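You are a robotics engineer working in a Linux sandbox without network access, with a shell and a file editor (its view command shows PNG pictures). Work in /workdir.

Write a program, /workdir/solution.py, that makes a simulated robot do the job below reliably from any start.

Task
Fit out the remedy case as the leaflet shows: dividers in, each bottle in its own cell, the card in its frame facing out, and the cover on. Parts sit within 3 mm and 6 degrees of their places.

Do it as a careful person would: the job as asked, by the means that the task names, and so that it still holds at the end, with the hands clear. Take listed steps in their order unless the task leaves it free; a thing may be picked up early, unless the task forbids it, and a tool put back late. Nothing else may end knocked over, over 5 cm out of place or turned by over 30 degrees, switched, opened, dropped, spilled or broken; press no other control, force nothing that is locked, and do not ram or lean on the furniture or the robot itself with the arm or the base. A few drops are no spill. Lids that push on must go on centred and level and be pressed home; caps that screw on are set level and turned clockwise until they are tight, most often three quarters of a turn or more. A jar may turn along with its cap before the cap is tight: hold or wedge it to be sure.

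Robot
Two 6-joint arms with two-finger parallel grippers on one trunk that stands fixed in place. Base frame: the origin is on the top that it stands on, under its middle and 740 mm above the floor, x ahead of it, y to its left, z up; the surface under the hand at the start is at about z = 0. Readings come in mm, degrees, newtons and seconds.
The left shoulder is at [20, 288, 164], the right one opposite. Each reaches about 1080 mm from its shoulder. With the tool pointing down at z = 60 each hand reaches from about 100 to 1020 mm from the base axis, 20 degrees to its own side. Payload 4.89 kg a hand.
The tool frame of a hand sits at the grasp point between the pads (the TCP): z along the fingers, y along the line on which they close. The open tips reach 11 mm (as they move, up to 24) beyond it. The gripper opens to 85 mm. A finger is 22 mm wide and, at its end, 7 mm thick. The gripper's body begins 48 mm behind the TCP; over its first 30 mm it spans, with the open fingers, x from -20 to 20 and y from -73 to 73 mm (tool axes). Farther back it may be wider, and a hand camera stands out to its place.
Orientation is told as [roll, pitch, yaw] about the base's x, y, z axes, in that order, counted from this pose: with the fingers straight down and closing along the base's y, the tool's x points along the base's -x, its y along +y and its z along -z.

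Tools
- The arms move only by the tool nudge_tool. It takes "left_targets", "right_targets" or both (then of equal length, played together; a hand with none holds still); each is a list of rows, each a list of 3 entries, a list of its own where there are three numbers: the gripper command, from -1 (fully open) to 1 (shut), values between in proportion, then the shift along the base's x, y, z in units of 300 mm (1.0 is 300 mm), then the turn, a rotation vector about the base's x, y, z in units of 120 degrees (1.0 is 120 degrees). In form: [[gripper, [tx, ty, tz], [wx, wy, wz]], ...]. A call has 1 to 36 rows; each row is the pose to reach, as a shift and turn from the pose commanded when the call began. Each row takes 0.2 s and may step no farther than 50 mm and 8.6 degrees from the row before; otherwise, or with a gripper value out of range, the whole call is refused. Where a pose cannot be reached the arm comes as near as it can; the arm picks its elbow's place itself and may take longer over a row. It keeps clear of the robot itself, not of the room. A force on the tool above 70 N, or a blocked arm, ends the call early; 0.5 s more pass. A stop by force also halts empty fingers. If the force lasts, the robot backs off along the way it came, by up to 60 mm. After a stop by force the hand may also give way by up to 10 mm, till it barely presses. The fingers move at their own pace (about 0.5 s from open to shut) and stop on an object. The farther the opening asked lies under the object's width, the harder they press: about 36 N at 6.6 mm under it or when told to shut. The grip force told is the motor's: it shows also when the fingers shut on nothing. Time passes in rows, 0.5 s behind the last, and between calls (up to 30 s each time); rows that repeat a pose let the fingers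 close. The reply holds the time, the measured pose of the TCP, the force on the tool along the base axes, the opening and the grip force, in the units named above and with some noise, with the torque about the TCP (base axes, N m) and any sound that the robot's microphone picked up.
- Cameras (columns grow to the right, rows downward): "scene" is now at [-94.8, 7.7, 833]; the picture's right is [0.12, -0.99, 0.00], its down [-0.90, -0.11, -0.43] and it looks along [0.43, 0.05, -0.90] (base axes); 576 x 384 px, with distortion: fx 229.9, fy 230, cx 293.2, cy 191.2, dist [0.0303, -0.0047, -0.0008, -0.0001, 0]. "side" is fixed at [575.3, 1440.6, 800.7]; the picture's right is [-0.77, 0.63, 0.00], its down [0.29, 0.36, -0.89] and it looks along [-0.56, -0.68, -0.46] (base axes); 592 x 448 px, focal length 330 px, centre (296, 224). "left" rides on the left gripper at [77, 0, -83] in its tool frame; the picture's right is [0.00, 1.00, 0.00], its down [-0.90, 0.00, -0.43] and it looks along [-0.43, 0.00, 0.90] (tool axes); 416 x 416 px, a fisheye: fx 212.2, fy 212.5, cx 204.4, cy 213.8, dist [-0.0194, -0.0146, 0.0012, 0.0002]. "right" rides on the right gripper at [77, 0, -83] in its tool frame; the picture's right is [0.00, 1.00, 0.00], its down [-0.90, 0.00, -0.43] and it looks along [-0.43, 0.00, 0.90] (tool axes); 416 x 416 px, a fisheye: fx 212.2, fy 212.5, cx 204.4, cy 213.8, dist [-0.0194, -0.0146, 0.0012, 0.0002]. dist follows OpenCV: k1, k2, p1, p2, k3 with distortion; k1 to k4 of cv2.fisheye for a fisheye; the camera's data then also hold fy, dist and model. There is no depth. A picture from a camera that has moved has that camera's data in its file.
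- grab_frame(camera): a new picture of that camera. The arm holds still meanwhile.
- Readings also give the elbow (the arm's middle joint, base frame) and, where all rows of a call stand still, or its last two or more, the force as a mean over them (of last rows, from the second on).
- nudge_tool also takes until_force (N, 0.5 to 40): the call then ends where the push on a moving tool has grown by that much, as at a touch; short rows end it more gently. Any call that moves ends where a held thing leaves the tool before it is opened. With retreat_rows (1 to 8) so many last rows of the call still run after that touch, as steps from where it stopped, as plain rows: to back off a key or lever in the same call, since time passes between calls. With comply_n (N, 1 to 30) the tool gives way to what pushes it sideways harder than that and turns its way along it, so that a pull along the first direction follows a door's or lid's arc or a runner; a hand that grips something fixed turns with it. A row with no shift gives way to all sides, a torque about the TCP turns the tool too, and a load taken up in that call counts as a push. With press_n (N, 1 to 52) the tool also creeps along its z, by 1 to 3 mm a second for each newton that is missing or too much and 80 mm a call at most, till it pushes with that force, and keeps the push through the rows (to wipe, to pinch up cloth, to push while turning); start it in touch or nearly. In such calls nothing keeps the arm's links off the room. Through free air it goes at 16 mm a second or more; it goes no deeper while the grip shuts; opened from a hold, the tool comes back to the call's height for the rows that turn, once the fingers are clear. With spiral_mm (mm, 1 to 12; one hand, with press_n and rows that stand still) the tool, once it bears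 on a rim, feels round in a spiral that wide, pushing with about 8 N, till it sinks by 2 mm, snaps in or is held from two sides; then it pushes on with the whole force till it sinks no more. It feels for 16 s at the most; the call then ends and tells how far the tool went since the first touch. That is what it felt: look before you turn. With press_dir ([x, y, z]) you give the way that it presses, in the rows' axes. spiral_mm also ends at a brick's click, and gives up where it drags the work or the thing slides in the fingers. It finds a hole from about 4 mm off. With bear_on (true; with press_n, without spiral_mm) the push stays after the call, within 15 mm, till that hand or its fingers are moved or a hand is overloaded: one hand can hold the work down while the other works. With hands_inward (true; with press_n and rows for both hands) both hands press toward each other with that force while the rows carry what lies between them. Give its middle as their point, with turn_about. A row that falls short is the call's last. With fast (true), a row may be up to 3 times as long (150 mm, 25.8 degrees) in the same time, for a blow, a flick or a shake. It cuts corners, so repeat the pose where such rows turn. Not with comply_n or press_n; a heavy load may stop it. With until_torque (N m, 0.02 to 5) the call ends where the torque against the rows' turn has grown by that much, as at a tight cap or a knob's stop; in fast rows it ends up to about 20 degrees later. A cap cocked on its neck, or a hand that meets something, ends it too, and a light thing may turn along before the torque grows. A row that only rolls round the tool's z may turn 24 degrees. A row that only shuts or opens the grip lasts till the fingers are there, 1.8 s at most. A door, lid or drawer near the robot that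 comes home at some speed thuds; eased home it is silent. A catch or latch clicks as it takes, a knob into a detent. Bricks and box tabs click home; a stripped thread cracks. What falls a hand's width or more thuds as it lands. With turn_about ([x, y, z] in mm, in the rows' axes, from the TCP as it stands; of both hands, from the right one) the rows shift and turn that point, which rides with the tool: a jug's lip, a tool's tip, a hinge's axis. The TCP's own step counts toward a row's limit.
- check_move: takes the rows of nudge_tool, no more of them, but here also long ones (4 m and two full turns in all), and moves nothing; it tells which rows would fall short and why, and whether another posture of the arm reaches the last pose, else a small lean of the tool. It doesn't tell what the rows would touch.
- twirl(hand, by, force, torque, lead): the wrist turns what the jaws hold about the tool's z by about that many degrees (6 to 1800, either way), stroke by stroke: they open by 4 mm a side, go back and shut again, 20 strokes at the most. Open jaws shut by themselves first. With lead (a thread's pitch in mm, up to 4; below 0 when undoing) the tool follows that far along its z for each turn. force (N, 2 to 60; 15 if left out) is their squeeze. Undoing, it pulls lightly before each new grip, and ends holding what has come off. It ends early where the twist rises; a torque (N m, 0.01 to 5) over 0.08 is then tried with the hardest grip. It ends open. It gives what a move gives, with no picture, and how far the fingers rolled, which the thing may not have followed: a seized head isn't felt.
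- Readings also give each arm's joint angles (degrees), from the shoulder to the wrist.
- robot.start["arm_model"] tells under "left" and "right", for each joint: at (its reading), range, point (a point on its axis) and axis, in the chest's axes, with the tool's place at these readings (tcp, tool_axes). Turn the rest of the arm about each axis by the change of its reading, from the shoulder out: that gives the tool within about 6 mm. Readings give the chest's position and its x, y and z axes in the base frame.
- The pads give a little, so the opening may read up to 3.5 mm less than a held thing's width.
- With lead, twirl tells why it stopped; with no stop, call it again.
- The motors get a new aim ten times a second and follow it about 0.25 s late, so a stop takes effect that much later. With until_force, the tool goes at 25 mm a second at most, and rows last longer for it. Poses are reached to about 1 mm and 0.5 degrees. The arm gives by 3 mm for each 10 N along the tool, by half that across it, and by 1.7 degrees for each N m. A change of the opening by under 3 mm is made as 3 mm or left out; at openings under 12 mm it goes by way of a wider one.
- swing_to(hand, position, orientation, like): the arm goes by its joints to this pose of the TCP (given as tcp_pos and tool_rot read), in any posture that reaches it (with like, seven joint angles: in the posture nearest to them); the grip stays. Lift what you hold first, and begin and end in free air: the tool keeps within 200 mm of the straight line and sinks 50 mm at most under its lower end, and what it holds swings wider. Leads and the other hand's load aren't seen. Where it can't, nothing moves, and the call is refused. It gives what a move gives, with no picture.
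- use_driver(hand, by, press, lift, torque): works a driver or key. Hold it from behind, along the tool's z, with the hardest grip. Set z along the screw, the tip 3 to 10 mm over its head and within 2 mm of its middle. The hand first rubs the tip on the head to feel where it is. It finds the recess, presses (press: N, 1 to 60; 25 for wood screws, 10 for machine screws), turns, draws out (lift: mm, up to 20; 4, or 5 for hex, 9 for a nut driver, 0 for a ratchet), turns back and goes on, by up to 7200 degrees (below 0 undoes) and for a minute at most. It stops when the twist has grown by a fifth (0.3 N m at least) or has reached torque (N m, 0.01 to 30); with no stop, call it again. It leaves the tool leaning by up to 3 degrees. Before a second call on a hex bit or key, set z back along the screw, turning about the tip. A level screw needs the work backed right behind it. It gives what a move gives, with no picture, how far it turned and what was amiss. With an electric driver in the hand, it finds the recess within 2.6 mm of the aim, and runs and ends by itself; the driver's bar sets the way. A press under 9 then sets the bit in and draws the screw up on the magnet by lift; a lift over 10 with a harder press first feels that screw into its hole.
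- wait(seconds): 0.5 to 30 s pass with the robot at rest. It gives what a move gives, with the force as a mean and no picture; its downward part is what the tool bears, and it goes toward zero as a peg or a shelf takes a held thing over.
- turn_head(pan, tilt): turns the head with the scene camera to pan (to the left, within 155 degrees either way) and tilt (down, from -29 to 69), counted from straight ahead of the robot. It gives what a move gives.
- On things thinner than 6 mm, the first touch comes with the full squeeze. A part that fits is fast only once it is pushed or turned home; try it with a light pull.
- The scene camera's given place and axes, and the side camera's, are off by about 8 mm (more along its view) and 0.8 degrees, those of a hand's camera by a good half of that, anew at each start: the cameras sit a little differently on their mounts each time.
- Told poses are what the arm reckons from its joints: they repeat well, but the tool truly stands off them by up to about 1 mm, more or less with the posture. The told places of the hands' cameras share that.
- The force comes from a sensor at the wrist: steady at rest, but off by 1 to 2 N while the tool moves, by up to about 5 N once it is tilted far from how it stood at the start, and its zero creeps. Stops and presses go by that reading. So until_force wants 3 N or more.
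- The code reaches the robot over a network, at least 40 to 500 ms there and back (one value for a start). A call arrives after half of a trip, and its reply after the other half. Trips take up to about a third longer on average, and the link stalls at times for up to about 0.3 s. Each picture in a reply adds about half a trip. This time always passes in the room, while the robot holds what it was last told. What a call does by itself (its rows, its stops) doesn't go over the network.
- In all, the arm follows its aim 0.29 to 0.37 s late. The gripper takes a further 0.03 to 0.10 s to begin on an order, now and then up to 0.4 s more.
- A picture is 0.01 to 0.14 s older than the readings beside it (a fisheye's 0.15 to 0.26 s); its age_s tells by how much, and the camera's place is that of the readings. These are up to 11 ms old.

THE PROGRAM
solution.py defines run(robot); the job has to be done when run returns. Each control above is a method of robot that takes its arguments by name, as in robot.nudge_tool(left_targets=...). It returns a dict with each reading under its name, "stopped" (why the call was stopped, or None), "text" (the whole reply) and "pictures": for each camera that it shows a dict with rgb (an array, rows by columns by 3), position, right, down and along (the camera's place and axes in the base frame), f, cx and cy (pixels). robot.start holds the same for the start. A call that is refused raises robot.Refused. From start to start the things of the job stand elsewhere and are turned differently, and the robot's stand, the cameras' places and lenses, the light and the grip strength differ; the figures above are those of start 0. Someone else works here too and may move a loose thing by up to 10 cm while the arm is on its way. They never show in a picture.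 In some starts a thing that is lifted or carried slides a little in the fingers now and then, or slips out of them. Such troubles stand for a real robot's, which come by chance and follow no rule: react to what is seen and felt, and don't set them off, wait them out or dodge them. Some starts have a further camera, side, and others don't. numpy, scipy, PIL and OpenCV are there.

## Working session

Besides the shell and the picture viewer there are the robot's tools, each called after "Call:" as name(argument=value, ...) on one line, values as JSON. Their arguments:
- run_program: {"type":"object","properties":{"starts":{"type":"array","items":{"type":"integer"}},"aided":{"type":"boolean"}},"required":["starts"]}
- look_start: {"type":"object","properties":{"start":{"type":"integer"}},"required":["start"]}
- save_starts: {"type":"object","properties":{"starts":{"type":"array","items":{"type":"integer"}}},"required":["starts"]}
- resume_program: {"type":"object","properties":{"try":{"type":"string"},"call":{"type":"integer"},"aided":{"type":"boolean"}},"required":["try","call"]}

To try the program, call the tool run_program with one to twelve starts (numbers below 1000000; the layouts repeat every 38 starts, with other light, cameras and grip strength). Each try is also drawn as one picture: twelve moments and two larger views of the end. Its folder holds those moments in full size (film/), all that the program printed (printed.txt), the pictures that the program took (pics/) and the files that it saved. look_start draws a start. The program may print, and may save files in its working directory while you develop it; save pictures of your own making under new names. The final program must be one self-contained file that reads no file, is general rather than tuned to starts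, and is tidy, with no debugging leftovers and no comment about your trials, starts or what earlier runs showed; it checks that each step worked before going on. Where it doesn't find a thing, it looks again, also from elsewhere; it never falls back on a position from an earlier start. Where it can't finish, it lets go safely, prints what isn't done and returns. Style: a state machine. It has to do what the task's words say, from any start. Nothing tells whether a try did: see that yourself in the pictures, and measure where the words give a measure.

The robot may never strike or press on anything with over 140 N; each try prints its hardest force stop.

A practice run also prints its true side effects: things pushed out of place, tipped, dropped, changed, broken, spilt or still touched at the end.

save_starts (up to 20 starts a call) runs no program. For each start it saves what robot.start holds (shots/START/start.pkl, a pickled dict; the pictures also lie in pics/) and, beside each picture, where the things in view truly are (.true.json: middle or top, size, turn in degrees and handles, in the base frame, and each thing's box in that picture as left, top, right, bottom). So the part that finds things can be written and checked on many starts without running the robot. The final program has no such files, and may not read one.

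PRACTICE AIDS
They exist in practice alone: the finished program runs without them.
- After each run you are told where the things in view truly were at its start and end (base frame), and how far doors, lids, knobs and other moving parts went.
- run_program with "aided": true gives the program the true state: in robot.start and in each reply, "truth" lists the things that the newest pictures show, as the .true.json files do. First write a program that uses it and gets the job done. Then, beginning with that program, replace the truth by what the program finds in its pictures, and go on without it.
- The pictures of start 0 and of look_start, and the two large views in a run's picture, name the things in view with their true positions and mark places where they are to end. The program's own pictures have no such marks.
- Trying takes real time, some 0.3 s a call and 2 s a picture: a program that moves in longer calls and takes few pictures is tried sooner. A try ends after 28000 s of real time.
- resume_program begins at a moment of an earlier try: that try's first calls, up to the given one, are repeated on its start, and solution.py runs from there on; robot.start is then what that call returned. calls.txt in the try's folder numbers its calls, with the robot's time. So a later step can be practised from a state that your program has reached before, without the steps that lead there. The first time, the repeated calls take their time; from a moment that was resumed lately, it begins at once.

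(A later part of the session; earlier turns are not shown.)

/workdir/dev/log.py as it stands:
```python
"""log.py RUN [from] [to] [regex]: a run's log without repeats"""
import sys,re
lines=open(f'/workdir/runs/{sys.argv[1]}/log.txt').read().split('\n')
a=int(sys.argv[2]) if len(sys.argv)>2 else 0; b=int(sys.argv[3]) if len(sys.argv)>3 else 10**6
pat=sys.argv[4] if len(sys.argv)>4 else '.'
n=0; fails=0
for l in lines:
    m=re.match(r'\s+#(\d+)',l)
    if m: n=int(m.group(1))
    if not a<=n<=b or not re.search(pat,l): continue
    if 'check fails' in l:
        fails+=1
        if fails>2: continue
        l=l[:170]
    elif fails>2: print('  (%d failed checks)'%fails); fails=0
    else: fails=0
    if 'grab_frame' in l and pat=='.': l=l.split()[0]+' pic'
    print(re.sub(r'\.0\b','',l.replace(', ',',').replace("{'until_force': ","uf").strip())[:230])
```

```bash
cd /workdir; python3 dev/log.py 036_start95 168 600 | grep -v '^fit \(fit_in\|nlarg\|see_rack\)' | cut -c1-170 | grep -v ' pic$' | head -230
```

```text
fit see_case q 0.61 n 4871 at [280.4,97.8,0,0,0,-89.6] moved [-0.9,-2.1,0,0,0,0.2]
cpu 24.8
CHOOSE
APPROACH short divider 1
#170 354s r rows 13  pos [449.7,-286.3,600.3] rot [0,0.4,0] F [-0.7,-0.2,-0.4] T [0.05,-0.11,0.01] w 85.3
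#172 358s l rows 15  pos [313.2,358,160] rot [0.1,0.1,-71.5] F [0.2,-0.1,0.5] T [0.02,0.07,0] w 16.8
#173 360s l rows 3  pos [313.2,358,160] rot [0.1,0.1,-71.5] F [0.2,0,0.3] T [0,0.05,0] w 38
#176 362s l rows 5  pos [365.3,375.7,159.5] rot [0.1,0.1,-71.5] F [-0.5,0,0.3] T [-0.01,-0.04,0] w 38
fit see_part q 0.93 n 212 at [311.6,357.2,7.2,-0.7,0,-71.8] moved [-0.4,0.3,1.2,-0.7,0,0.4]
fit see_part q 0.43 n 225 at [311.4,355.8,6.3,-14.2,0.1,-71.8] moved [0.8,-0.4,0.2,10.8,-0,0.4]
fit see_part q 0.49 n 253 at [312.8,356.1,9.7,13.3,-0.1,-71.8] moved [1,2.6,2.9,-11.7,0,0.4]
fit see_part q 0.88 n 218 at [310.3,361.3,7.4,-0.7,0,-71.8] moved [5.3,0.3,1.4,-0.7,0,0.4]
fit see_part q 0.39 n 237 at [309.1,363.4,6.7,-13.9,0.1,-71.8] moved [2.9,-0.5,0.6,11.1,-0,0.4]
fit see_part q 0.29 n 273 at [311,362.6,8.7,27.3,-0.2,-71.8] moved [4.3,2.4,1.8,2.3,-0,0.4]
fit see_part q 0.86 n 205 at [315.2,346.4,7.2,-0.7,0,-71.7] moved [0.9,0.4,1.2,-0.7,0,0.4]
fit see_part q 0.41 n 216 at [315.4,344.2,6.8,-13.9,0.1,-71.7] moved [3.1,-0.4,0.7,11.1,-0,0.4]
fit see_part q 0.38 n 246 at [317,343.6,8.9,20.5,-0.2,-71.6] moved [4.2,2.4,2.1,-4.4,0,0.6]
GRASP short divider 1
#178 366s l rows 7  pos [311.4,356.8,70.4] rot [0.1,0.1,-72] F [-0.1,0.1,1.4] T [-0.01,0.01,0.02] w 38
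#179 368s l rows 7 uf6} pos [311.3,357,41.4] rot [0.1,0.1,-72] F [-0.1,0,0.4] T [0,0.02,0.02] w 38
#180 369s l rows 3  pos [311.3,357,41.5] rot [0.1,0.1,-72] F [0.3,0,0.6] T [-0.02,0.08,0.01] w 4
held short divider [0.3,0.6,-19.5] tilt 0
fit see_hold q 0.96 n 74 at [310.7,356,6,0.1,0.1,-72.6] moved [0.8,-1,0,0,0,-0.6]
CARRY short divider 1
#182 372s l rows 10  pos [311.4,357.1,165.8] rot [0.1,0.1,-72] F [0.1,0.5,0.5] T [-0.06,0.03,-0.01] w 4
#184 376s l rows 13  pos [293.6,99,165.4] rot [-0.1,-0.2,1] F [-0.3,-0.3,-0.1] T [0.05,-0.01,0.01] w 4
held short divider [0.3,0,-19.4] tilt 0
fit see_case q 0.80 n 786 at [280.8,97.7,0,0,0,-90.1] moved [0,0.4,0,0,0,-0.5]
INSERT short divider 1
#187 378s l rows 5  pos [280.3,11.1,97.1] rot [-0.1,0.1,0.6] F [0.2,-0.1,1.3] T [0.02,0.05,0.01] w 4
#188 383s l rows 19 uf14} pos [280.9,10.7,77.5] rot [0,-0.1,0.6] F [0.6,0,1.6] T [0,0.11,0.01] w 4 STOP stopped in row 19 (left hand): the force on the tool changed by as
#189 385s l rows 8  pos [279.6,98.8,83.1] rot [0,-0.1,0.6] F [0,-0.8,0.1] T [0.13,0.01,0.01] w 4
held short divider [0.4,0.2,-13.1] tilt 0
fit see_hold q 0.98 n 74 at [280,97.7,53.6,0,0,-0.2] moved [-0.4,-0.2,0,0,0,-0.2]
fit see_hold q 0.98 n 74 at [280,97.7,53.6,0,0,-0.2] moved [-0.4,-0.2,0,0,0,-0.2]
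fit see_case q 0.66 n 783 at [280.8,97.4,0,0,0,-90] moved [0.3,-0,0,0,0,0.1]
#191 387s l rows 2  pos [281.3,98.2,81.9] rot [0,-2,0.6] F [-0.8,0.2,0.2] T [-0.01,0.08,0] w 4
#192 395s l rows 36 uf8} pos [282.3,98.3,71] rot [0.1,-2.6,0.8] F [0.3,0.4,6.2] T [0.08,0.22,0] w 4
#193 400s l rows 22 uf8} pos [275.8,98.1,65] rot [-0.1,0,0.8] F [1.9,-1,1.1] T [0.02,-0.05,0.02] w 4
TRUTH walnut remedy case [278,99,24] yaw -89 -> [272,98,24] yaw -89 tilt 0
#194 401s l rows 2  pos [276.1,98.9,65.7] rot [-0.1,0.1,0.6] F [0.1,-0.2,0.2] T [-0.11,0.09,-0.03] w 4
#195 405s l rows 26 uf14} pos [276.7,98.5,47.1] rot [0.4,-0.4,0.8] F [1.1,-1.2,1.7] T [0.13,0.1,-0.02] w 4 STOP stopped in row 18 (left hand): the force on the tool chang
#196 406s l rows 2  pos [275.6,98.3,47.8] rot [-0.2,0,0.7] F [0.6,-0.3,-0.5] T [0.19,-0.11,-0.05] w 4
#197 414s l rows 36 uf14} pos [275.5,98,39.3] rot [-0.3,0,0.8] F [-0.2,0.5,13.3] T [0.16,0.1,-0.01] w 3.6
RELEASE short divider 1
#198 416s l rows 3  pos [275.4,98.1,39.3] rot [-0.2,0,0.8] F [0.5,0.3,0.7] T [-0.02,0.09,0.02] w 16.8
#199 418s l rows 6  pos [274.5,98.5,155] rot [-0.2,0,0.8] F [0.3,0,0.2] T [-0.02,0.07,0] w 16.8
CHECK short divider 1
fit see_case q 0.69 n 873 at [274.6,96.9,0,0,0,-90.4] moved [0.5,-1.5,0,0,0,-0.4]
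fit offset_in_case q 0.96 n 73 at [274.5,96.7,8,0,0,-0.4] moved [-0,-0.2,0,0,0,-0]
CHOOSE
APPROACH short divider 2
#202 423s l rows 13  pos [279.7,338.4,160.6] rot [-0.2,23.8,-72.2] F [-0.4,-0.3,0.5] T [0.03,-0.05,0.02] w 16.8
#203 424s l rows 3  pos [279.7,338.4,160.6] rot [-0.2,23.8,-72.2] F [-0.5,-0.1,0.4] T [0,-0.05,0.01] w 20.8
GRASP short divider 2
#205 426s l rows 5  pos [278.4,337.7,72.5] rot [0.2,24.2,-72] F [-1.5,-0.5,1] T [0.01,-0.19,-0.07] w 20.8
#206 429s l rows 7 uf6} pos [277.8,337.7,43.9] rot [0.2,24.1,-72] F [-0.7,0.7,0.6] T [-0.12,-0.08,0.01] w 20.8
#207 430s l rows 3  pos [278.1,337.8,44] rot [-0.1,23.9,-72.1] F [-1.1,0.6,3.6] T [-0.07,-0.02,0.01] w 4
held short divider [2.1,0.3,-23.2] tilt 0
fit see_hold q 0.93 n 68 at [275.5,343.9,6,-0.1,-0.1,-72.6] moved [0.3,-0.6,0,0,0,-0.6]
CARRY short divider 2
#209 433s l rows 10  pos [277.8,337.6,168] rot [-0.1,23.9,-72.1] F [-1.1,0.2,-0.7] T [0.01,-0.11,-0.04] w 4
#211 437s l rows 13  pos [294.5,53.5,168.3] rot [0,24.3,0.3] F [-0.2,0.8,0.1] T [-0.1,0,0.08] w 4
held short divider [2.3,-0.5,-23.4] tilt 0
fit see_case q 0.75 n 699 at [275.4,96.2,0,0,0,-90.4] moved [0.7,0.8,0,0,0,0.1]
INSERT short divider 2
#214 439s l rows 4  pos [281.8,8.9,100.1] rot [0,23.9,0.1] F [-0.9,1.2,1] T [-0.16,-0.15,0.12] w 4
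#215 443s l rows 19 uf14} pos [281.9,8.9,84.8] rot [0,23.9,0.2] F [-1.2,-0.1,0.5] T [0.01,-0.16,0.06] w 4 STOP stopped in row 16 (left hand): the force on the tool change
#216 445s l rows 6  pos [281.5,52.7,90.1] rot [0,23.9,0.1] F [-0.6,1.1,-0.1] T [-0.14,-0.05,0.11] w 4
held short divider [0.9,0.3,-20.5] tilt 0
fit see_hold q 0.90 n 68 at [273.9,51.7,53.1,0,0,-0.7] moved [-1.1,-0.4,0,0,0,-0.2]
fit see_hold q 0.90 n 68 at [273.9,51.7,53.1,0,0,-0.7] moved [-1.1,-0.4,0,0,0,-0.2]
fit see_case q 0.64 n 631 at [275.5,96.5,0,0,0,-90.3] moved [-0.3,0.1,0,0,0,0]
#218 446s l rows 2  pos [282.2,53.5,89.8] rot [0.1,25.9,0.7] F [-0.9,-0.1,-0.1] T [0.02,-0.1,0.03] w 4
#219 454s l rows 36 uf8} pos [282.9,54.1,76.3] rot [0.2,26.6,0.8] F [-0.6,0.2,1.2] T [-0.15,-0.08,0.11] w 4
#220 459s l rows 22 uf8} pos [285.1,53.2,73] rot [-0.2,24.1,0.5] F [-3.2,-1,4.1] T [-0.12,-0.08,0.09] w 4
CARRY short divider 2
#221 462s l rows 8  pos [285.3,53.3,166.7] rot [-0.1,24,0.6] F [-1,0.4,-0.2] T [-0.05,-0.08,0.07] w 4
#223 463s l rows 4  pos [296.7,54.4,166.7] rot [-0.1,24,0.6] F [-1.1,0.8,0.4] T [-0.12,-0.13,0.09] w 4
held short divider [0.6,-0.3,-20.2] tilt 1
fit see_case q 0.79 n 693 at [276.2,95.5,0,0,0,-90.2] moved [1.1,0.7,0,0,0,0.2]
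INSERT short divider 2
#226 466s l rows 4  pos [283.6,8.6,99.7] rot [-0.1,24,0.6] F [-1.3,0.6,0.5] T [-0.07,-0.16,0.09] w 4
#227 470s l rows 19 uf14} pos [284.2,8.3,77.3] rot [-0.2,24.2,0.5] F [-1.1,0.9,14.2] T [-0.03,0,0.02] w 4
#228 472s l rows 6  pos [284,52.8,82.4] rot [-0.2,24.2,0.5] F [-1,0.6,0.7] T [-0.08,-0.15,0.09] w 4
held short divider [-1.8,0.3,-15.5] tilt 0
fit see_hold q 0.86 n 64 at [276.1,51.8,53.1,0,0,-0.3] moved [-0.1,0.2,-0,0,0,-0.1]
fit see_hold q 0.86 n 64 at [276.1,51.8,53.1,0,0,-0.3] moved [-0.1,0.2,-0,0,0,-0.1]
fit see_case q 0.63 n 622 at [276.3,96,0,0,0,-90.2] moved [-0.5,0.1,0,0,0,-0]
#230 474s l rows 2  pos [284.6,53.1,82.3] rot [-0.1,22,0.5] F [-0.5,0,-0.1] T [-0.01,-0.03,0.04] w 4
#231 482s l rows 36 uf8} pos [284.4,53.3,69.9] rot [-0.1,21.4,0.6] F [0,2.6,1] T [-0.05,0.03,0.05] w 4
#232 487s l rows 22 uf8} pos [281.7,52.5,66.1] rot [-0.3,24.4,0.5] F [1.1,0,5.6] T [-0.08,0.05,0.12] w 4
TRUTH walnut remedy case [272,97,24] yaw -89 -> [270,96,24] yaw -90 tilt 0
CARRY short divider 2
#233 489s l rows 8  pos [281.6,52.8,159.2] rot [-0.2,24.2,0.4] F [-0.7,0.4,0.3] T [-0.06,-0.09,0.06] w 4
SET_ASIDE short divider 2
#234 491s l rows 4  pos [281.3,53,199.2] rot [-0.3,24.2,0.4] F [-0.8,0.9,-0.3] T [-0.12,-0.07,0.1] w 4
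#236 494s l rows 13  pos [279.3,336.7,198.9] rot [-0.1,24.3,-71.2] F [-1,-0.6,0.6] T [0.05,-0.12,-0.04] w 4
#237 495s l rows 2  pos [279.3,336.7,199] rot [-0.1,24.3,-71.2] F [-1.1,-0.6,0.4] T [0.05,-0.15,-0.04] w 4
#238 503s l rows 36 uf4} pos [279.7,337.1,38.4] rot [-0.1,24.3,-71.2] F [-0.8,0.8,0.3] T [-0.13,-0.1,0.01] w 4
#239 505s l rows 7 uf4} pos [279.7,337.3,35] rot [-0.1,24.3,-71.2] F [-0.7,-0.2,1.7] T [-0.07,-0.14,-0.02] w 4 STOP stopped in row 5 (left hand): the force on the tool ch
#240 506s l rows 3  pos [279.6,337.3,35] rot [-0.1,24.3,-71.2] F [-1.1,-0.1,1.1] T [-0.04,-0.14,-0.02] w 16.8
#241 508s l rows 6  pos [279.4,337,159.8] rot [0,24.2,-71.2] F [-0.9,-0.1,-0.1] T [0.04,-0.11,-0.04] w 16.8
SEARCH short divider 2
#243 512s l rows 13  pos [329.7,329.9,330.2] rot [0,10,0] F [-1,0.4,-0.4] T [-0.06,-0.09,0.02] w 16.8
#246 514s l rows 7  pos [470,329.8,300] rot [-0.2,0.1,-0.1] F [-0.6,0.7,0.2] T [-0.11,-0.06,0.01] w 16.8
#249 517s l rows 9  pos [469.6,110.1,300.1] rot [-0.2,0.1,-0.1] F [0.7,1,0.9] T [-0.14,0.14,-0.01] w 16.8
#252 520s l rows 7  pos [329.8,110.4,330.3] rot [0,9.8,-0.1] F [0,0.9,0.1] T [-0.11,0.02,0.05] w 16.8
#255 523s l rows 12  pos [449.6,286,600.1] rot [0.1,0,0] F [-0.3,-0.5,0.3] T [0.07,-0.03,-0.01] w 16.8
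#257 526s r rows 11  pos [329.3,-280.2,330] rot [-0.1,9.8,-0.1] F [-0.4,-0.2,-0.6] T [0.04,-0.06,0.02] w 85.3
#260 528s r rows 7  pos [469.8,-279.9,299.8] rot [-0.2,-0.2,-0.1] F [-0.6,-0.3,-0.8] T [0.01,-0.1,0.02] w 85.3
#263 531s r rows 8  pos [469.7,-79.8,299.9] rot [-0.2,-0.2,-0.1] F [-0.3,-0.8,-0.4] T [0.11,-0.06,0.02] w 85.3
#266 534s r rows 7  pos [330.3,-80.3,330.3] rot [0,9.8,-0.1] F [0,-0.2,-1] T [0.03,-0.01,0.03] w 85.3
fit see_case q 0.57 n 5232 at [272,96,0,0,0,-90.1] moved [-0,-4.3,0,0,0,0]
fit see_case q 0.56 n 5213 at [272,96,0,0,0,-90.1] moved [0,-0,0,0,0,-0]
fit see_case q 0.57 n 5214 at [272,96,0,0,0,-90.2] moved [0.6,0,0,0,0,-0.2]
fit see_case q 0.31 n 5474 at [293.9,73.9,0,0,0,179.9] moved [-1.9,-2.3,0,0,0,-0.1]
fit see_case q 0.30 n 5299 at [293.9,117.9,0,0,0,-0.3] moved [-0.6,1.3,0,0,0,2.7]
cpu 30.9
CHOOSE
APPROACH short divider 2
#269 572s l rows 36  pos [-57.3,814.2,599.7] rot [-0.3,0,125.3] F [1.1,0.2,-0.1] T [-0.01,0.18,0] w 16.8
#270 575s l rows 13  pos [-282.2,650,599.6] rot [0.1,-0.2,164.8] F [1,0.6,0.4] T [-0.09,0.17,0] w 16.8
#272 580s r rows 18  pos [278.4,347.2,159.8] rot [0.1,0.1,107.9] F [-0.1,-1,-0.4] T [0.14,-0.03,0.03] w 85.3
#273 581s r rows 3  pos [278.4,347.2,159.7] rot [0.1,0.1,107.9] F [0,-1.1,-0.1] T [0.15,0,0.04] w 38
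#276 583s r rows 5  pos [226,330.2,159.9] rot [0,0.1,107.9] F [0.3,-0.5,-0.7] T [0.07,0.04,0.04] w 38
#279 586s r rows 6  pos [330.8,363.7,159.3] rot [0.1,0.1,107.9] F [-0.3,-0.6,-0.3] T [0.08,-0.06,0.03] w 38
fit see_part q 0.93 n 292 at [277.5,344.1,7.9,0.1,-0,-71.3] moved [0.3,0.1,1.9,0.1,-0,0.1]
fit see_part q 0.35 n 370 at [276.9,344.1,8.9,-26.5,0.1,-71.2] moved [0.1,-1.7,2.4,-1.5,0,0.2]
fit see_part q 0.29 n 395 at [278.1,344.8,9.4,30.9,-0.1,-71.3] moved [-0.1,2.2,2.8,5.9,-0,0.1]
fit see_part q 0.84 n 273 at [273.1,357.3,7.9,0.1,-0,-71.3] moved [-3.6,0.1,1.9,0.1,-0,0.1]
fit see_part q 0.34 n 345 at [272.1,358.4,8.5,-25.1,0.1,-71.2] moved [-4.9,-1.5,2,-0.1,0,0.2]
fit see_part q 0.31 n 374 at [273.3,359.3,9,31.5,0.1,-71.5] moved [-5.4,2.1,2.3,6.5,0,-0.2]
fit see_part q 0.84 n 303 at [279.8,337.3,7.9,0.2,-0,-71.3] moved [-2.5,0.1,1.9,0.2,-0,0.1]
fit see_part q 0.28 n 384 at [279.2,337.5,8.7,-26.7,0.1,-71.1] moved [-2.8,-1.5,2.2,-1.7,0,0.3]
fit see_part q 0.24 n 395 at [281,336.3,8.9,28,-0.1,-71.3] moved [-1.2,2,2.3,3,-0,0.1]
GRASP short divider 2
#281 589s r rows 7  pos [277.5,344.3,69.7] rot [0.1,0.1,108.9] F [-0.3,-0.6,0.1] T [0.06,-0.07,0.03] w 38
#282 591s r rows 7 uf6} pos [277.6,344.3,41.1] rot [0.1,0.1,108.9] F [-0.2,-0.7,0.1] T [0.09,-0.05,0.03] w 38
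#283 593s r rows 3  pos [277.6,344.3,41.2] rot [0.1,0.1,108.9] F [-0.1,-0.6,-0.2] T [0.08,-0.02,0.03] w 4
held short divider [0.9,0.3,-19.2] tilt 0
fit see_hold q 0.88 n 74 at [277.7,344.8,6,-0.1,-0.1,-71.2] moved [-0.5,0.3,0,-0,0,-0.1]
CARRY short divider 2
#285 596s r rows 10  pos [277.7,344.3,165.6] rot [0.1,0.1,108.9] F [-0.1,-0.5,-0.7] T [0.06,-0.03,0.03] w 4
#287 600s r rows 18  pos [285.5,52.1,165.5] rot [0,-0.1,0.2] F [-0.3,-0.4,-0.7] T [0.04,-0.05,0.03] w 4
held short divider [-0.5,-0.1,-19.5] tilt 0
fit see_case q 0.68 n 868 at [273.3,96,0,0,0,-89.8] moved [0,1.3,0,0,0,0.4]
INSERT short divider 2
#290 603s r rows 4  pos [273.2,8.1,97.1] rot [0,-0.1,0.2] F [0.2,-0.3,-0.2] T [0.04,0.02,0.05] w 4
#291 607s r rows 19 uf14} pos [273.8,8.6,79.8] rot [0,-0.1,0.3] F [-0.1,-0.4,-0.7] T [0.05,-0.02,0.04] w 4 STOP stopped in row 18 (right hand): the force on the tool chan
#292 609s r rows 6  pos [271.9,52.6,84.9] rot [0,-0.1,0.2] F [0.1,-1.3,-0.6] T [0.18,0.01,0.02] w 4
held short divider [-0.9,0.4,-13.9] tilt 0
fit see_hold q 0.95 n 74 at [271.6,52.3,53.1,0,0,-179.8] moved [0.9,0,0,0,0,0.1]
fit see_hold q 0.94 n 74 at [269.9,52.3,53.1,0,0,-179.8] moved [2.6,0,0,0,0,0.1]
fit see_case q 0.61 n 706 at [273.2,96.3,0,0,0,-89.9] moved [-0.3,-0.1,0,0,0,-0.1]
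#294 610s r rows 2  pos [271.5,52.4,85] rot [-0.4,2.2,0.3] F [0,-0.8,-0.6] T [0.12,0,0.03] w 4
#295 618s r rows 36 uf8} pos [271.7,51.7,71.4] rot [-0.1,2.6,-0.2] F [-0.5,-0.1,0.1] T [0.08,-0.09,0.02] w 4
#296 624s r rows 22 uf8} pos [278.1,52.6,67.5] rot [-0.1,0.2,0.2] F [-0.2,-2.1,3.7] T [0.03,0.11,0.17] w 4
TRUTH walnut remedy case [269,97,24] yaw -90 -> [276,97,24] yaw -89 tilt 0
CARRY short divider 2
#297 626s r rows 8  pos [278.8,52.5,161.8] rot [-0.1,0.1,-0.1] F [0.1,-0.8,-0.5] T [0.1,-0.01,0.02] w 4
#299 628s r rows 4  pos [287.2,52.4,161.6] rot [-0.1,0,-0.1] F [-0.3,-0.7,-0.4] T [0.07,-0.04,0.02] w 4
held short divider [-1.2,0.6,-13.6] tilt 2
fit see_case q 0.68 n 853 at [279.6,96.7,0,0,0,-88.8] moved [-0.4,6.3,0,0,0,1]
#302 630s r rows 4  pos [294.3,53.6,161.4] rot [-0.1,0,1.3] F [-0.5,-0.3,-0.7] T [0.04,-0.07,0.03] w 4
held short divider [-1.3,0.5,-13.4] tilt 2
fit see_case q 0.69 n 849 at [279.6,96.5,0,0,0,-88.9] moved [0.1,-0,0,0,0,-0]
INSERT short divider 2
#305 632s r rows 4  pos [281.7,9,93.9] rot [0.2,-0.1,1.3] F [0.1,-0.2,0.2] T [0.01,-0.01,0.03] w 4
#306 636s r rows 19 uf14} pos [281.6,9.1,74.2] rot [0.2,-0.1,1.3] F [0,-0.4,0.1] T [0.07,-0.01,0.02] w 4 STOP stopped in row 19 (right hand): the force on the tool change
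#307 638s r rows 6  pos [281.3,52.8,79.7] rot [0.2,-0.1,1.3] F [-0.3,-0.8,-0.3] T [0.1,-0.05,0.04] w 4
held short divider [-1.3,0.2,-9.7] tilt 0
fit see_hold q 0.93 n 74 at [280.1,52.6,53.5,0,0,-178.7] moved [0.9,-0.1,0,0,0,-0]
fit see_hold q 0.93 n 74 at [278.5,52.6,53.5,0,0,-178.7] moved [2.6,-0.1,0,0,0,-0]
fit see_case q 0.57 n 691 at [279.4,96.9,0,0,0,-88.9] moved [-0.4,-0.2,0,0,0,-0.1]
fit see_case q 0.57 n 694 at [279.4,96.9,0,0,0,-88.9] moved [-0,0,0,0,0,0]
fit see_case q 0.57 n 694 at [279.4,96.9,0,0,0,-88.9] moved [0.4,-0.2,0,0,0,-1.9]
fit see_case q 0.38 n 622 at [300.8,125.7,0,0,0,1.1] moved [1.2,0.9,0,0,0,1.1]
fit see_case q 0.27 n 722 at [196.5,98.4,0,0,0,-92.6] moved [-1,-0.7,0,0,0,0.4]
#309 642s r rows 2  pos [283.3,53,79.5] rot [0.2,-2.4,1.2] F [-0.4,-0.5,-0.3] T [0.05,-0.07,0.03] w 4
#310 650s r rows 36 uf8} pos [283.2,52.8,66.5] rot [0.4,-2.8,1.1] F [-0.2,0,0.3] T [0.09,-0.03,0.02] w 4
#311 655s r rows 22 uf8} pos [277.1,53.3,62.9] rot [0.6,-0.2,0.8] F [2.8,0.8,3.7] T [0.05,0.12,0.01] w 4
TRUTH walnut remedy case [275,98,24] yaw -89 -> [272,98,24] yaw -89 tilt 0
CARRY short divider 2
#312 658s r rows 8  pos [276.3,53,156.8] rot [0.2,-0.1,0.8] F [0.1,-0.5,-0.7] T [0.05,0,0.01] w 4
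TRUTH walnut remedy case [272,98,24] yaw -89 -> [270,97,24] yaw -89 tilt 0
#314 659s r rows 4  pos [295.7,53.9,156.3] rot [0.2,-0.1,0.8] F [-0.4,-0.1,-0.3] T [0,-0.07,0.03] w 4
held short divider [-1.7,0.1,-9.3] tilt 0
fit see_case q 0.69 n 804 at [274.5,96.3,0,0,0,-89.4] moved [0.6,-4.9,0,0,0,-0.5]
#317 662s r rows 4  pos [290,52.6,156.4] rot [0.2,-0.1,0.8] F [0.2,-0.3,-0.3] T [0.04,0.03,0.03] w 4
held short divider [-1,0.4,-9.4] tilt 0
fit see_case q 0.70 n 845 at [274.2,96.4,0,0,0,-89.4] moved [-0.1,-0.3,0,0,0,0]
INSERT short divider 2
#320 664s r rows 4  pos [276.3,8.6,88.4] rot [0.2,-0.1,0.8] F [-0.5,-0.3,0.3] T [0.03,-0.1,0.04] w 4
#321 668s r rows 19 uf14} pos [276.7,9,69.7] rot [0.1,-0.2,0.5] F [0,-1,0.8] T [0.02,-0.05,0.05] w 4 STOP stopped in row 18 (right hand): the force on the tool changed by
#322 670s r rows 6  pos [275,52.4,75] rot [0.1,-0.2,0.5] F [-0.1,-0.6,-0.6] T [0.09,-0.05,0.04] w 4
held short divider [-2,0.6,-6] tilt 0
fit see_hold q 0.86 n 72 at [273.1,52.2,53.3,0,0,-179.4] moved [0.7,0,0,0,0,0.1]
fit see_hold q 0.79 n 74 at [271.6,52.2,53.3,0,0,-179.4] moved [2.2,0,0,0,0,0.1]
fit see_case q 0.62 n 692 at [274.2,96.9,0,0,0,-89.4] moved [-0.5,-0,0,0,0,-0]
#324 672s r rows 2  pos [274.3,53,73.9] rot [0.3,1.8,0.5] F [-0.1,-0.4,-0.1] T [0.03,-0.03,0.02] w 4
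#325 680s r rows 36 uf8} pos [274.5,53.1,61.4] rot [0.1,2.5,0.5] F [0.1,0.7,0.2] T [0.02,-0.02,0.01] w 4
#326 685s r rows 22 uf8} pos [281.7,53.5,56.9] rot [0.2,0.1,0.4] F [-2.1,-0.1,0.6] T [0.09,0,0.04] w 4
TRUTH walnut remedy case [270,98,24] yaw -89 -> [274,98,24] yaw -89 tilt 0
#327 686s r rows 2  pos [281.6,53.4,57.9] rot [0.2,0,0.4] F [-0.2,-0.6,-0.9] T [0.07,0.01,0.02] w 4
#328 691s r rows 26 uf14} pos [281.7,53.8,32.3] rot [0.2,-0.4,0.5] F [0.8,-2.9,0.8] T [0.08,0,0.02] w 3.6 STOP stopped in row 24 (right hand): the force on the tool chang
#329 693s r rows 2  pos [280.3,55,32.6] rot [0,-0.3,0.4] F [-0.3,-0.2,-1.1] T [0.14,-0.09,-0.02] w 3.6
#330 699s r rows 36 uf14} pos [281.5,53.3,32.3] rot [0.1,0.3,0.9] F [0,0.3,0.7] T [0.1,-0.07,0.04] w 3.6 STOP stopped in row 28 (right hand): the force on the tool change
TRUTH walnut remedy case [273,99,24] yaw -90 -> [274,97,24] yaw -89 tilt 0
#331 700s r rows 2  pos [281,53.3,33] rot [0,0,0.5] F [-0.5,-0.9,-1.3] T [0.09,-0.01,0.11] w 3.6
#332 706s r rows 36 uf14} pos [281.3,53.3,32.2] rot [0.2,-0.1,0.6] F [0.2,-1,0.9] T [0.14,0.01,0.08] w 3.6 STOP stopped in row 30 (right hand): the force on the tool chan
CARRY short divider 2
#333 709s r rows 9  pos [281.3,53.2,151.5] rot [0,-0.1,0.5] F [0.2,-0.4,-4.2] T [-0.06,0.01,0.03] w 3.6
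TRUTH walnut remedy case [274,97,24] yaw -89 -> [274,97,141] yaw -89 tilt 2
SET_ASIDE short divider 2
#334 711s r rows 4  pos [281.6,53.1,191.7] rot [0.2,0,0.5] F [0.2,-0.1,-3.6] T [-0.14,0.02,0.03] w 3.6
TRUTH walnut remedy case [274,97,141] yaw -89 -> [274,97,181] yaw -89 tilt 2
#336 715s r rows 18  pos [276.2,345.6,191.7] rot [0,-0.4,108.6] F [-0.1,-0.8,-3] T [0.15,-0.15,0.03] w 3.6
TRUTH walnut remedy case [274,97,181] yaw -89 -> [237,326,179] yaw 19 tilt 3
#337 716s r rows 2  pos [276.8,346.4,192.1] rot [0.2,-0.1,108.6] F [0.1,-0.5,-3.3] T [0.11,-0.11,0.03] w 3.6
#338 722s r rows 36 uf4} pos [277.9,345.5,99.8] rot [0.5,-0.2,108.6] F [3.1,-0.9,-2] T [0.07,0.12,0.05] w 3.6 STOP stopped in row 22 (right hand): the force on the tool c
TRUTH walnut remedy case [238,327,180] yaw 19 -> [238,326,89] yaw 19 tilt 3
#339 723s r rows 3  pos [277.4,346.4,100.7] rot [0.5,-0.3,108.6] F [0.9,-0.5,1.9] T [0.04,0.03,0.03] w 16.8
TRUTH walnut remedy case [238,326,89] yaw 19 -> [239,321,66] yaw 19 tilt 16
#340 724s r rows 4  pos [276.8,345.5,159.4] rot [0.5,-0.2,108.6] F [0.5,0,-0.4] T [-0.02,0.03,0.04] w 16.8
SEARCH short divider 2
#342 731s r rows 27  pos [450,-285.9,599.6] rot [-0.4,0,0.3] F [0.2,0,-0.5] T [-0.02,0.01,0.03] w 16.8
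#344 736s l rows 35  pos [190.7,734.7,462.3] rot [0.3,5.3,80.8] F [1,0.5,0.4] T [-0.07,0.17,-0.02] w 16.8 STOP stopped in row 24 (left hand): the arm was blocked; the com
TRUTH walnut remedy case [239,320,66] yaw 18 -> [244,304,64] yaw 12 tilt 16
#346 741s l rows 17  pos [469.6,380.2,299.8] rot [-0.2,0,0.3] F [1,0.9,1] T [-0.12,0.19,0] w 16.8
```

```bash
cd /workdir; sed -n 310,395p src/g_job.py; cat src/b_parts.py
```

```text
            start = at_least(hand, TRAVEL_Z + hold[2, 3])
            if not has_room:
                room = self.room(arm, hand, opening_to_take(part), part)
                if room >= LEAST_ROOM:
                    cost += AMPLE_ROOM - room + 15 * (not self.is_passable(arm, start, hold))
                    heapq.heappush(queue, (cost, index, True, hold))
                continue
            for last in self.endings(arm, hold):
                end = at_least(last, TRAVEL_Z + hold[2, 3])
                can_look = any(self.is_passable(arm, pose, hold) for pose in lookouts(part, end))
                if way := can_look and next(self.ways(arm, start, end, hold, (60, 0, 130)), None):
                    yield cost, hold, [hand, start, *thinned(way), last]
                    if part.is_bottle:
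                        break

    def reach_part(self, is_direct):
        """Brings a hand over the part. The arms take turns at trying a number of holds."""
        self.is_direct = is_direct
        options = {arm: self.grips(arm) for arm in self.arms}
        for count in (1, 6, 12, 25, 25):
            batches = [(list(itertools.islice(options[arm], count)), arm) for arm in self.arms]
            for batch, arm in sorted((entry for entry in batches if entry[0]), key=lambda entry: entry[0][0][0]):
                for _, hold, poses in batch:
                    if self.travel(arm, at_least(poses[0], CRUISE_Z), poses):
                        self.hold = hold
                        return True
        return False

    def approach(self):
        part, expected = self.part, self.part.pose
        is_reached = not is_lying(expected) and self.reach_part(is_direct=True)
        if not is_reached and not (part.is_bottle and self.reach_part(is_direct=False)):
            part.delays += 1
            if part.delays > 1:
                self.scene.doubt(part)
            is_hemmed_in = part is self.scene.card and part.in_rack is not None and part.delays == 2
            return Step.MAKE_ROOM if is_hemmed_in else Step.SEARCH
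        arm, hold = self.arm, self.hold
        arm.set_opening(opening_to_take(part))
        views = [arm.look()]
        if part is self.scene.card or part.may_lean:
            views += map(arm.view, self.snaps_from(arm, [arm.aim @ frame(y=side * 55) for side in (1, -1)]))
        if not self.scene.see_part(views, part):
            return Step.SEARCH
        if gap_between(expected, part.pose) > 10 or is_lying(expected) != is_lying(part.pose):
            return Step.CHOOSE
        if part.is_bottle and not is_lying(part.pose):
            part.pose, self.hold = frame(*part.pose[:3, 3], yaw_of(expected @ hold)), frame(yaw=-yaw_of(hold)) @ hold
        return Step.GRASP if self.room(arm, part.pose @ self.hold, arm.opening, part) >= LEAST_ROOM - 1 else Step.CHOOSE

    def make_room(self):
        """Slides the rack a little way out from an arm's base, where no hand can get at the card."""
        scene = self.scene
        outward = unit(min((scene.card.pose[:2, 3] - arm.base for arm in self.arms), key=norm))
        others = [thing for thing in scene.obstacles(scene.card) if thing[0] is not RACK_BODY]
        for turn, arm, yaw in itertools.product((0, 35, -35), self.arms, (90, -90)):
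            racks = [scene.rack, shifted(scene.rack, apply(frame(yaw=turn), [*outward * RACK_SHIFT, 0]))]
            start, end = hands = [rack @ RACK_HOLD @ frame(yaw=yaw) for rack in racks]
            room = min(clearance(RACK_BODY, racks[1], others),
                       *(clearance(hand_body(RACK_OPENING), hand, others) for hand in hands))
            if room >= LEAST_ROOM and arm.reaches(start) and self.travel(arm, at_least(start, CRUISE_Z), hands):
                arm.set_opening(RACK_OPENING)
                if arm.follow([raised(start, 25)]) and arm.follow([start], 5, until_force=6):
                    arm.set_opening(0)
                    if abs(arm.width - RAILS_WIDTH) < 4:
                        arm.follow([end], 5, until_force=15)
                    arm.set_opening(RACK_OPENING)
                self.rise()
                break
        return Step.SEARCH

    def rise(self):
        self.arm.follow([at_least(self.arm.aim, CRUISE_Z)])

    def is_held(self):
        return self.arm.width > min(self.part.width / 3, 3)

    def is_gripped(self):
        """Whether the fingers are as far apart as the part is wide where they should hold it."""
        return abs(self.arm.width - self.part.width + 0.5) < (1.0 if self.part.width < 6 else 4)

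    def grasp(self):
        arm, part = self.arm, self.part
        hand = part.pose @ self.hold
        above = raised(hand, apply(part.pose, part.body.edges[0])[:, 2].max() + 8 - tips_z(hand))
        is_above = arm.follow([raised(hand, arm.aim[2, 3] - hand[2, 3]), above], 25, 0)
# ---------------------------------------------------------------- the parts

PALE, WALNUT, BRASS, SHADOW = (5.0, 4.0), (2.0, 1.0), (4.5, 3.5), (0.5, 0.5)
FLOOR_Z, WALL_Z, LINER_Z = 8.0, 40.0, 48.0
LONG_SLOTS, SHORT_SLOTS = (22.0, -22.0), (0.0, 44.0, -44.0)
LONG, SHORT, DIVIDER_HEIGHT = 179.0, 135.0, 32.0
CARD_WIDTH, CARD_HEIGHT = 60.0, 42.0
FRAME_Y, FRAME_FLOOR_Z, FRAME_TOP_Z = -78.4, 14.0, 36.0
COVER_HEIGHT, KNOB_TOP = 80.0, 104.0
RACK_Z, RACK_PITCH, RAILS_WIDTH = 6.0, 36.0, 56.0

DARK, BULB, WHITE, LABEL, COLLAR = 0.0, 0.2, 0.5, 4.0, 5.0
PROFILES = {
    "dropper": [(16.7, 3.5, 44, LABEL), (16.7, 44, 50, DARK), (11, 50, 61, DARK), (11.4, 61, 75.5, COLLAR),
                (4.9, 75.5, 103, BULB)],
    "spray": [(15.7, 3.5, 50.5, LABEL), (15.7, 50.5, 55, DARK), (11, 55, 62, DARK), (11.1, 62, 76, COLLAR),
              (8, 76, 93, WHITE)],
    "pill": [(17.1, 3.5, 43, LABEL), (17.1, 43, 47, DARK), (12, 47, 54, DARK), (13.1, 54, 69, COLLAR)],
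}
# The leaflet's rows from the back to the front, each from left to right.
ROWS = [("dropper", ("red", "yellow", "blue", "green")),
        ("spray", ("green", "yellow", "red", "blue")),
        ("pill", ("blue", "green", "yellow", "red"))]
COLOURS = ROWS[0][1]


def between_slots(end, slots, width):
    """The stretches from -end to end that remain when slots of that width are cut out."""
    cuts = [-end] + [slot + side * width / 2 for slot in sorted(slots) for side in (-1, 1)] + [end]
    return list(zip(cuts[::2], cuts[1::2]))


def moved_boxes(boxes, place):
    """The boxes at a place that is turned by a multiple of 90 degrees."""
    return [(*apply(place, np.reshape(box[:6], (3, 2)).T).T.round(6).ravel(), *box[6:]) for box in boxes]


def case_boxes():
    """The case: x to the right and y to the back as seen from its card frame, z up from the table."""
    boxes = [(-96, 96, -74, 74, 0, FLOOR_Z, 1.5, 1.0), (-34, 34, -74, -77, 11, FRAME_TOP_Z, *BRASS),
             (-34, 34, -74, -82, 11, FRAME_FLOOR_Z, *BRASS)]
    for side in (-1, 1):
        boxes += [(-96, 96, side * 68, side * 74, 0, WALL_Z, *WALNUT),
                  (side * 90, side * 96, -74, 74, 0, WALL_Z, *WALNUT),
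                  (side * 31, side * 34, -74, -82, 11, FRAME_TOP_Z, *BRASS),
                  (side * 26, side * 34, -80, -82, 11, FRAME_TOP_Z, *BRASS),
                  (-89, 89, side * 64.1, side * 68, FLOOR_Z, WALL_Z - 0.5, *SHADOW),
                  (side * 86.1, side * 90, -67, 67, FLOOR_Z, WALL_Z - 0.5, *SHADOW)]
        for z0, z1, width, trim in ((FLOOR_Z, WALL_Z, 4.6, 0.0), (WALL_Z, LINER_Z, 5.4, 0.5)):
            boxes += [(x0, x1, side * 64, side * (68 - trim), z0, z1, *PALE)
                      for x0, x1 in between_slots(90 - trim, SHORT_SLOTS, width)]
            boxes += [(side * 86, side * (90 - trim), y0, y1, z0, z1, *PALE)
                      for y0, y1 in between_slots(68 - trim, LONG_SLOTS, width)]
    return boxes


def divider_boxes(length):
    """A divider: x along it, z up from its lower edge."""
    middle, tones = DIVIDER_HEIGHT / 2, (5.5, 4.0)
    if length == LONG:
        return [(-length / 2, length / 2, -2, 2, 0, middle, 3.5, 4.0)] + [
            (x0, x1, -2, 2, middle, DIVIDER_HEIGHT, *tones) for x0, x1 in between_slots(length / 2, SHORT_SLOTS, 5.4)]
    return [(-length / 2, length / 2, -2, 2, middle, DIVIDER_HEIGHT, *tones)] + [
        (x0, x1, -2, 2, 0, middle, *tones) for x0, x1 in between_slots(length / 2, LONG_SLOTS, 4.6)]


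CASE_BODY = Solid([(-96, 96, -74, 74, 0, FLOOR_Z), (-34, 34, -74, -82, 0, FRAME_TOP_Z)] + [
    box for side in (-1, 1) for box in (
        (-96, 96, side * 64, side * 74, 0, WALL_Z), (side * 86, side * 96, -74, 74, 0, WALL_Z),
        (-90, 90, side * 64, side * 68, 0, LINER_Z), (side * 86, side * 90, -68, 68, 0, LINER_Z))])
CASE_BLOCK = Solid([(-96, 96, -74, 74, 0, LINER_Z - 3)])
# The rack: y runs from the card to the long dividers.
RACK_BOXES = [(-50, 50, -120, 84, 0, RACK_Z, 2.6, 2.0), (16, 28, -120, 84, RACK_Z, 16, 3.0, 2.0),
              (-16, -28, -120, 84, RACK_Z, 16, 3.0, 2.0)]
RACK_BODY = Solid(RACK_BOXES)
# The leaflet's board: its foot lies along y at the origin, and it leans toward +x.
LEAFLET_LEAN, LEAFLET_WIDTH = 28.0, 426.0
LEAFLET_BODY = Solid([(0, 40, -LEAFLET_WIDTH / 2 - 8, LEAFLET_WIDTH / 2 + 8, 0, 320)])

ANY_YAW = tuple(range(0, 360, 15))


@dataclass(eq=False)
class Part:
    name: str
    kind: str
    looks: list                 # models by which it is seen
    body: object                # model by which it is kept clear of
    home: np.ndarray            # its place in the case's frame
    tips_z: float               # how high above its foot the finger tips take it
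    width: float                # its width there
    grip_yaws: tuple            # from where it can be taken
    home_yaws: tuple            # how it may be turned at its place
    boxes: list = None
    in_rack: np.ndarray = None  # its place in the rack's frame
    pose: np.ndarray = None
    origin: np.ndarray = None   # where it stood when it was last taken
    fitted: bool = False
    tries: int = 0
    delays: int = 0             # how often it was put off for the sake of the others

    @property
    def is_bottle(self):
        return self.kind in PROFILES

    @property
    def may_lean(self):
        """Whether it is a flat part that has come back into the rack, where it may stand askew."""
        return self.in_rack is not None and self.origin is not None

    @property
    def colour(self):
        return self.looks[0].layer


def make_parts():
    """The parts in the leaflet's order."""
    parts = []
    homes = [frame(0, y, FLOOR_Z) for y in LONG_SLOTS] + [frame(x, 0, FLOOR_Z, 90) for x in SHORT_SLOTS]
    for index, home in enumerate(homes):
        boxes = divider_boxes(LONG if index < 2 else SHORT)
        name = f"long divider {index + 1}" if index < 2 else f"short divider {index - 1}"
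        parts.append(Part(name, "divider", [Solid(boxes)], Solid(boxes), home, 11, 4, (0, 180), (0, 180),
                          boxes, frame(0, RACK_PITCH * (2 - index), RACK_Z)))
    for row, (kind, colours) in enumerate(ROWS):
        radius, collar_z = next(cylinder[:2] for cylinder in PROFILES[kind] if cylinder[3] == COLLAR)
        for column, colour in enumerate(colours):
            body = Lathe(PROFILES[kind], colour)
            home = frame(44 * column - 66, 44 - 44 * row, FLOOR_Z)
            parts.append(Part(f"{colour} {kind} bottle", kind, [body], body, home, collar_z + 1, 2 * radius,
                              ANY_YAW, ANY_YAW))
    # The card has its print toward -y.
    boxes = [(-CARD_WIDTH / 2, CARD_WIDTH / 2, -1, 1, 0, CARD_HEIGHT, 5.5, 5.0)]
    parts.append(Part("card", "card", [Solid(boxes)], Solid(boxes), frame(0, FRAME_Y, FRAME_FLOOR_Z), 25, 2,
                      (0, 180), (0,), boxes, frame(0, -3 * RACK_PITCH, RACK_Z)))
    box = (-96, 96, -74, 74, 0, COVER_HEIGHT)
    looks = [Solid([(*box, 2.5, 0.5)]), Solid([(*box, 3.0, 3.0)], "walnut", 0.0),
             Lathe([(12.5, KNOB_TOP - 3, KNOB_TOP, COLLAR)], "yellow")]
    parts.append(Part("cover", "cover", looks, Solid([box, (-12, 12, -12, 12, 0, KNOB_TOP)]), frame(0, 0, WALL_Z),
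                      83, 25, tuple(range(0, 360, 30)), (0, 180)))
    return parts
```

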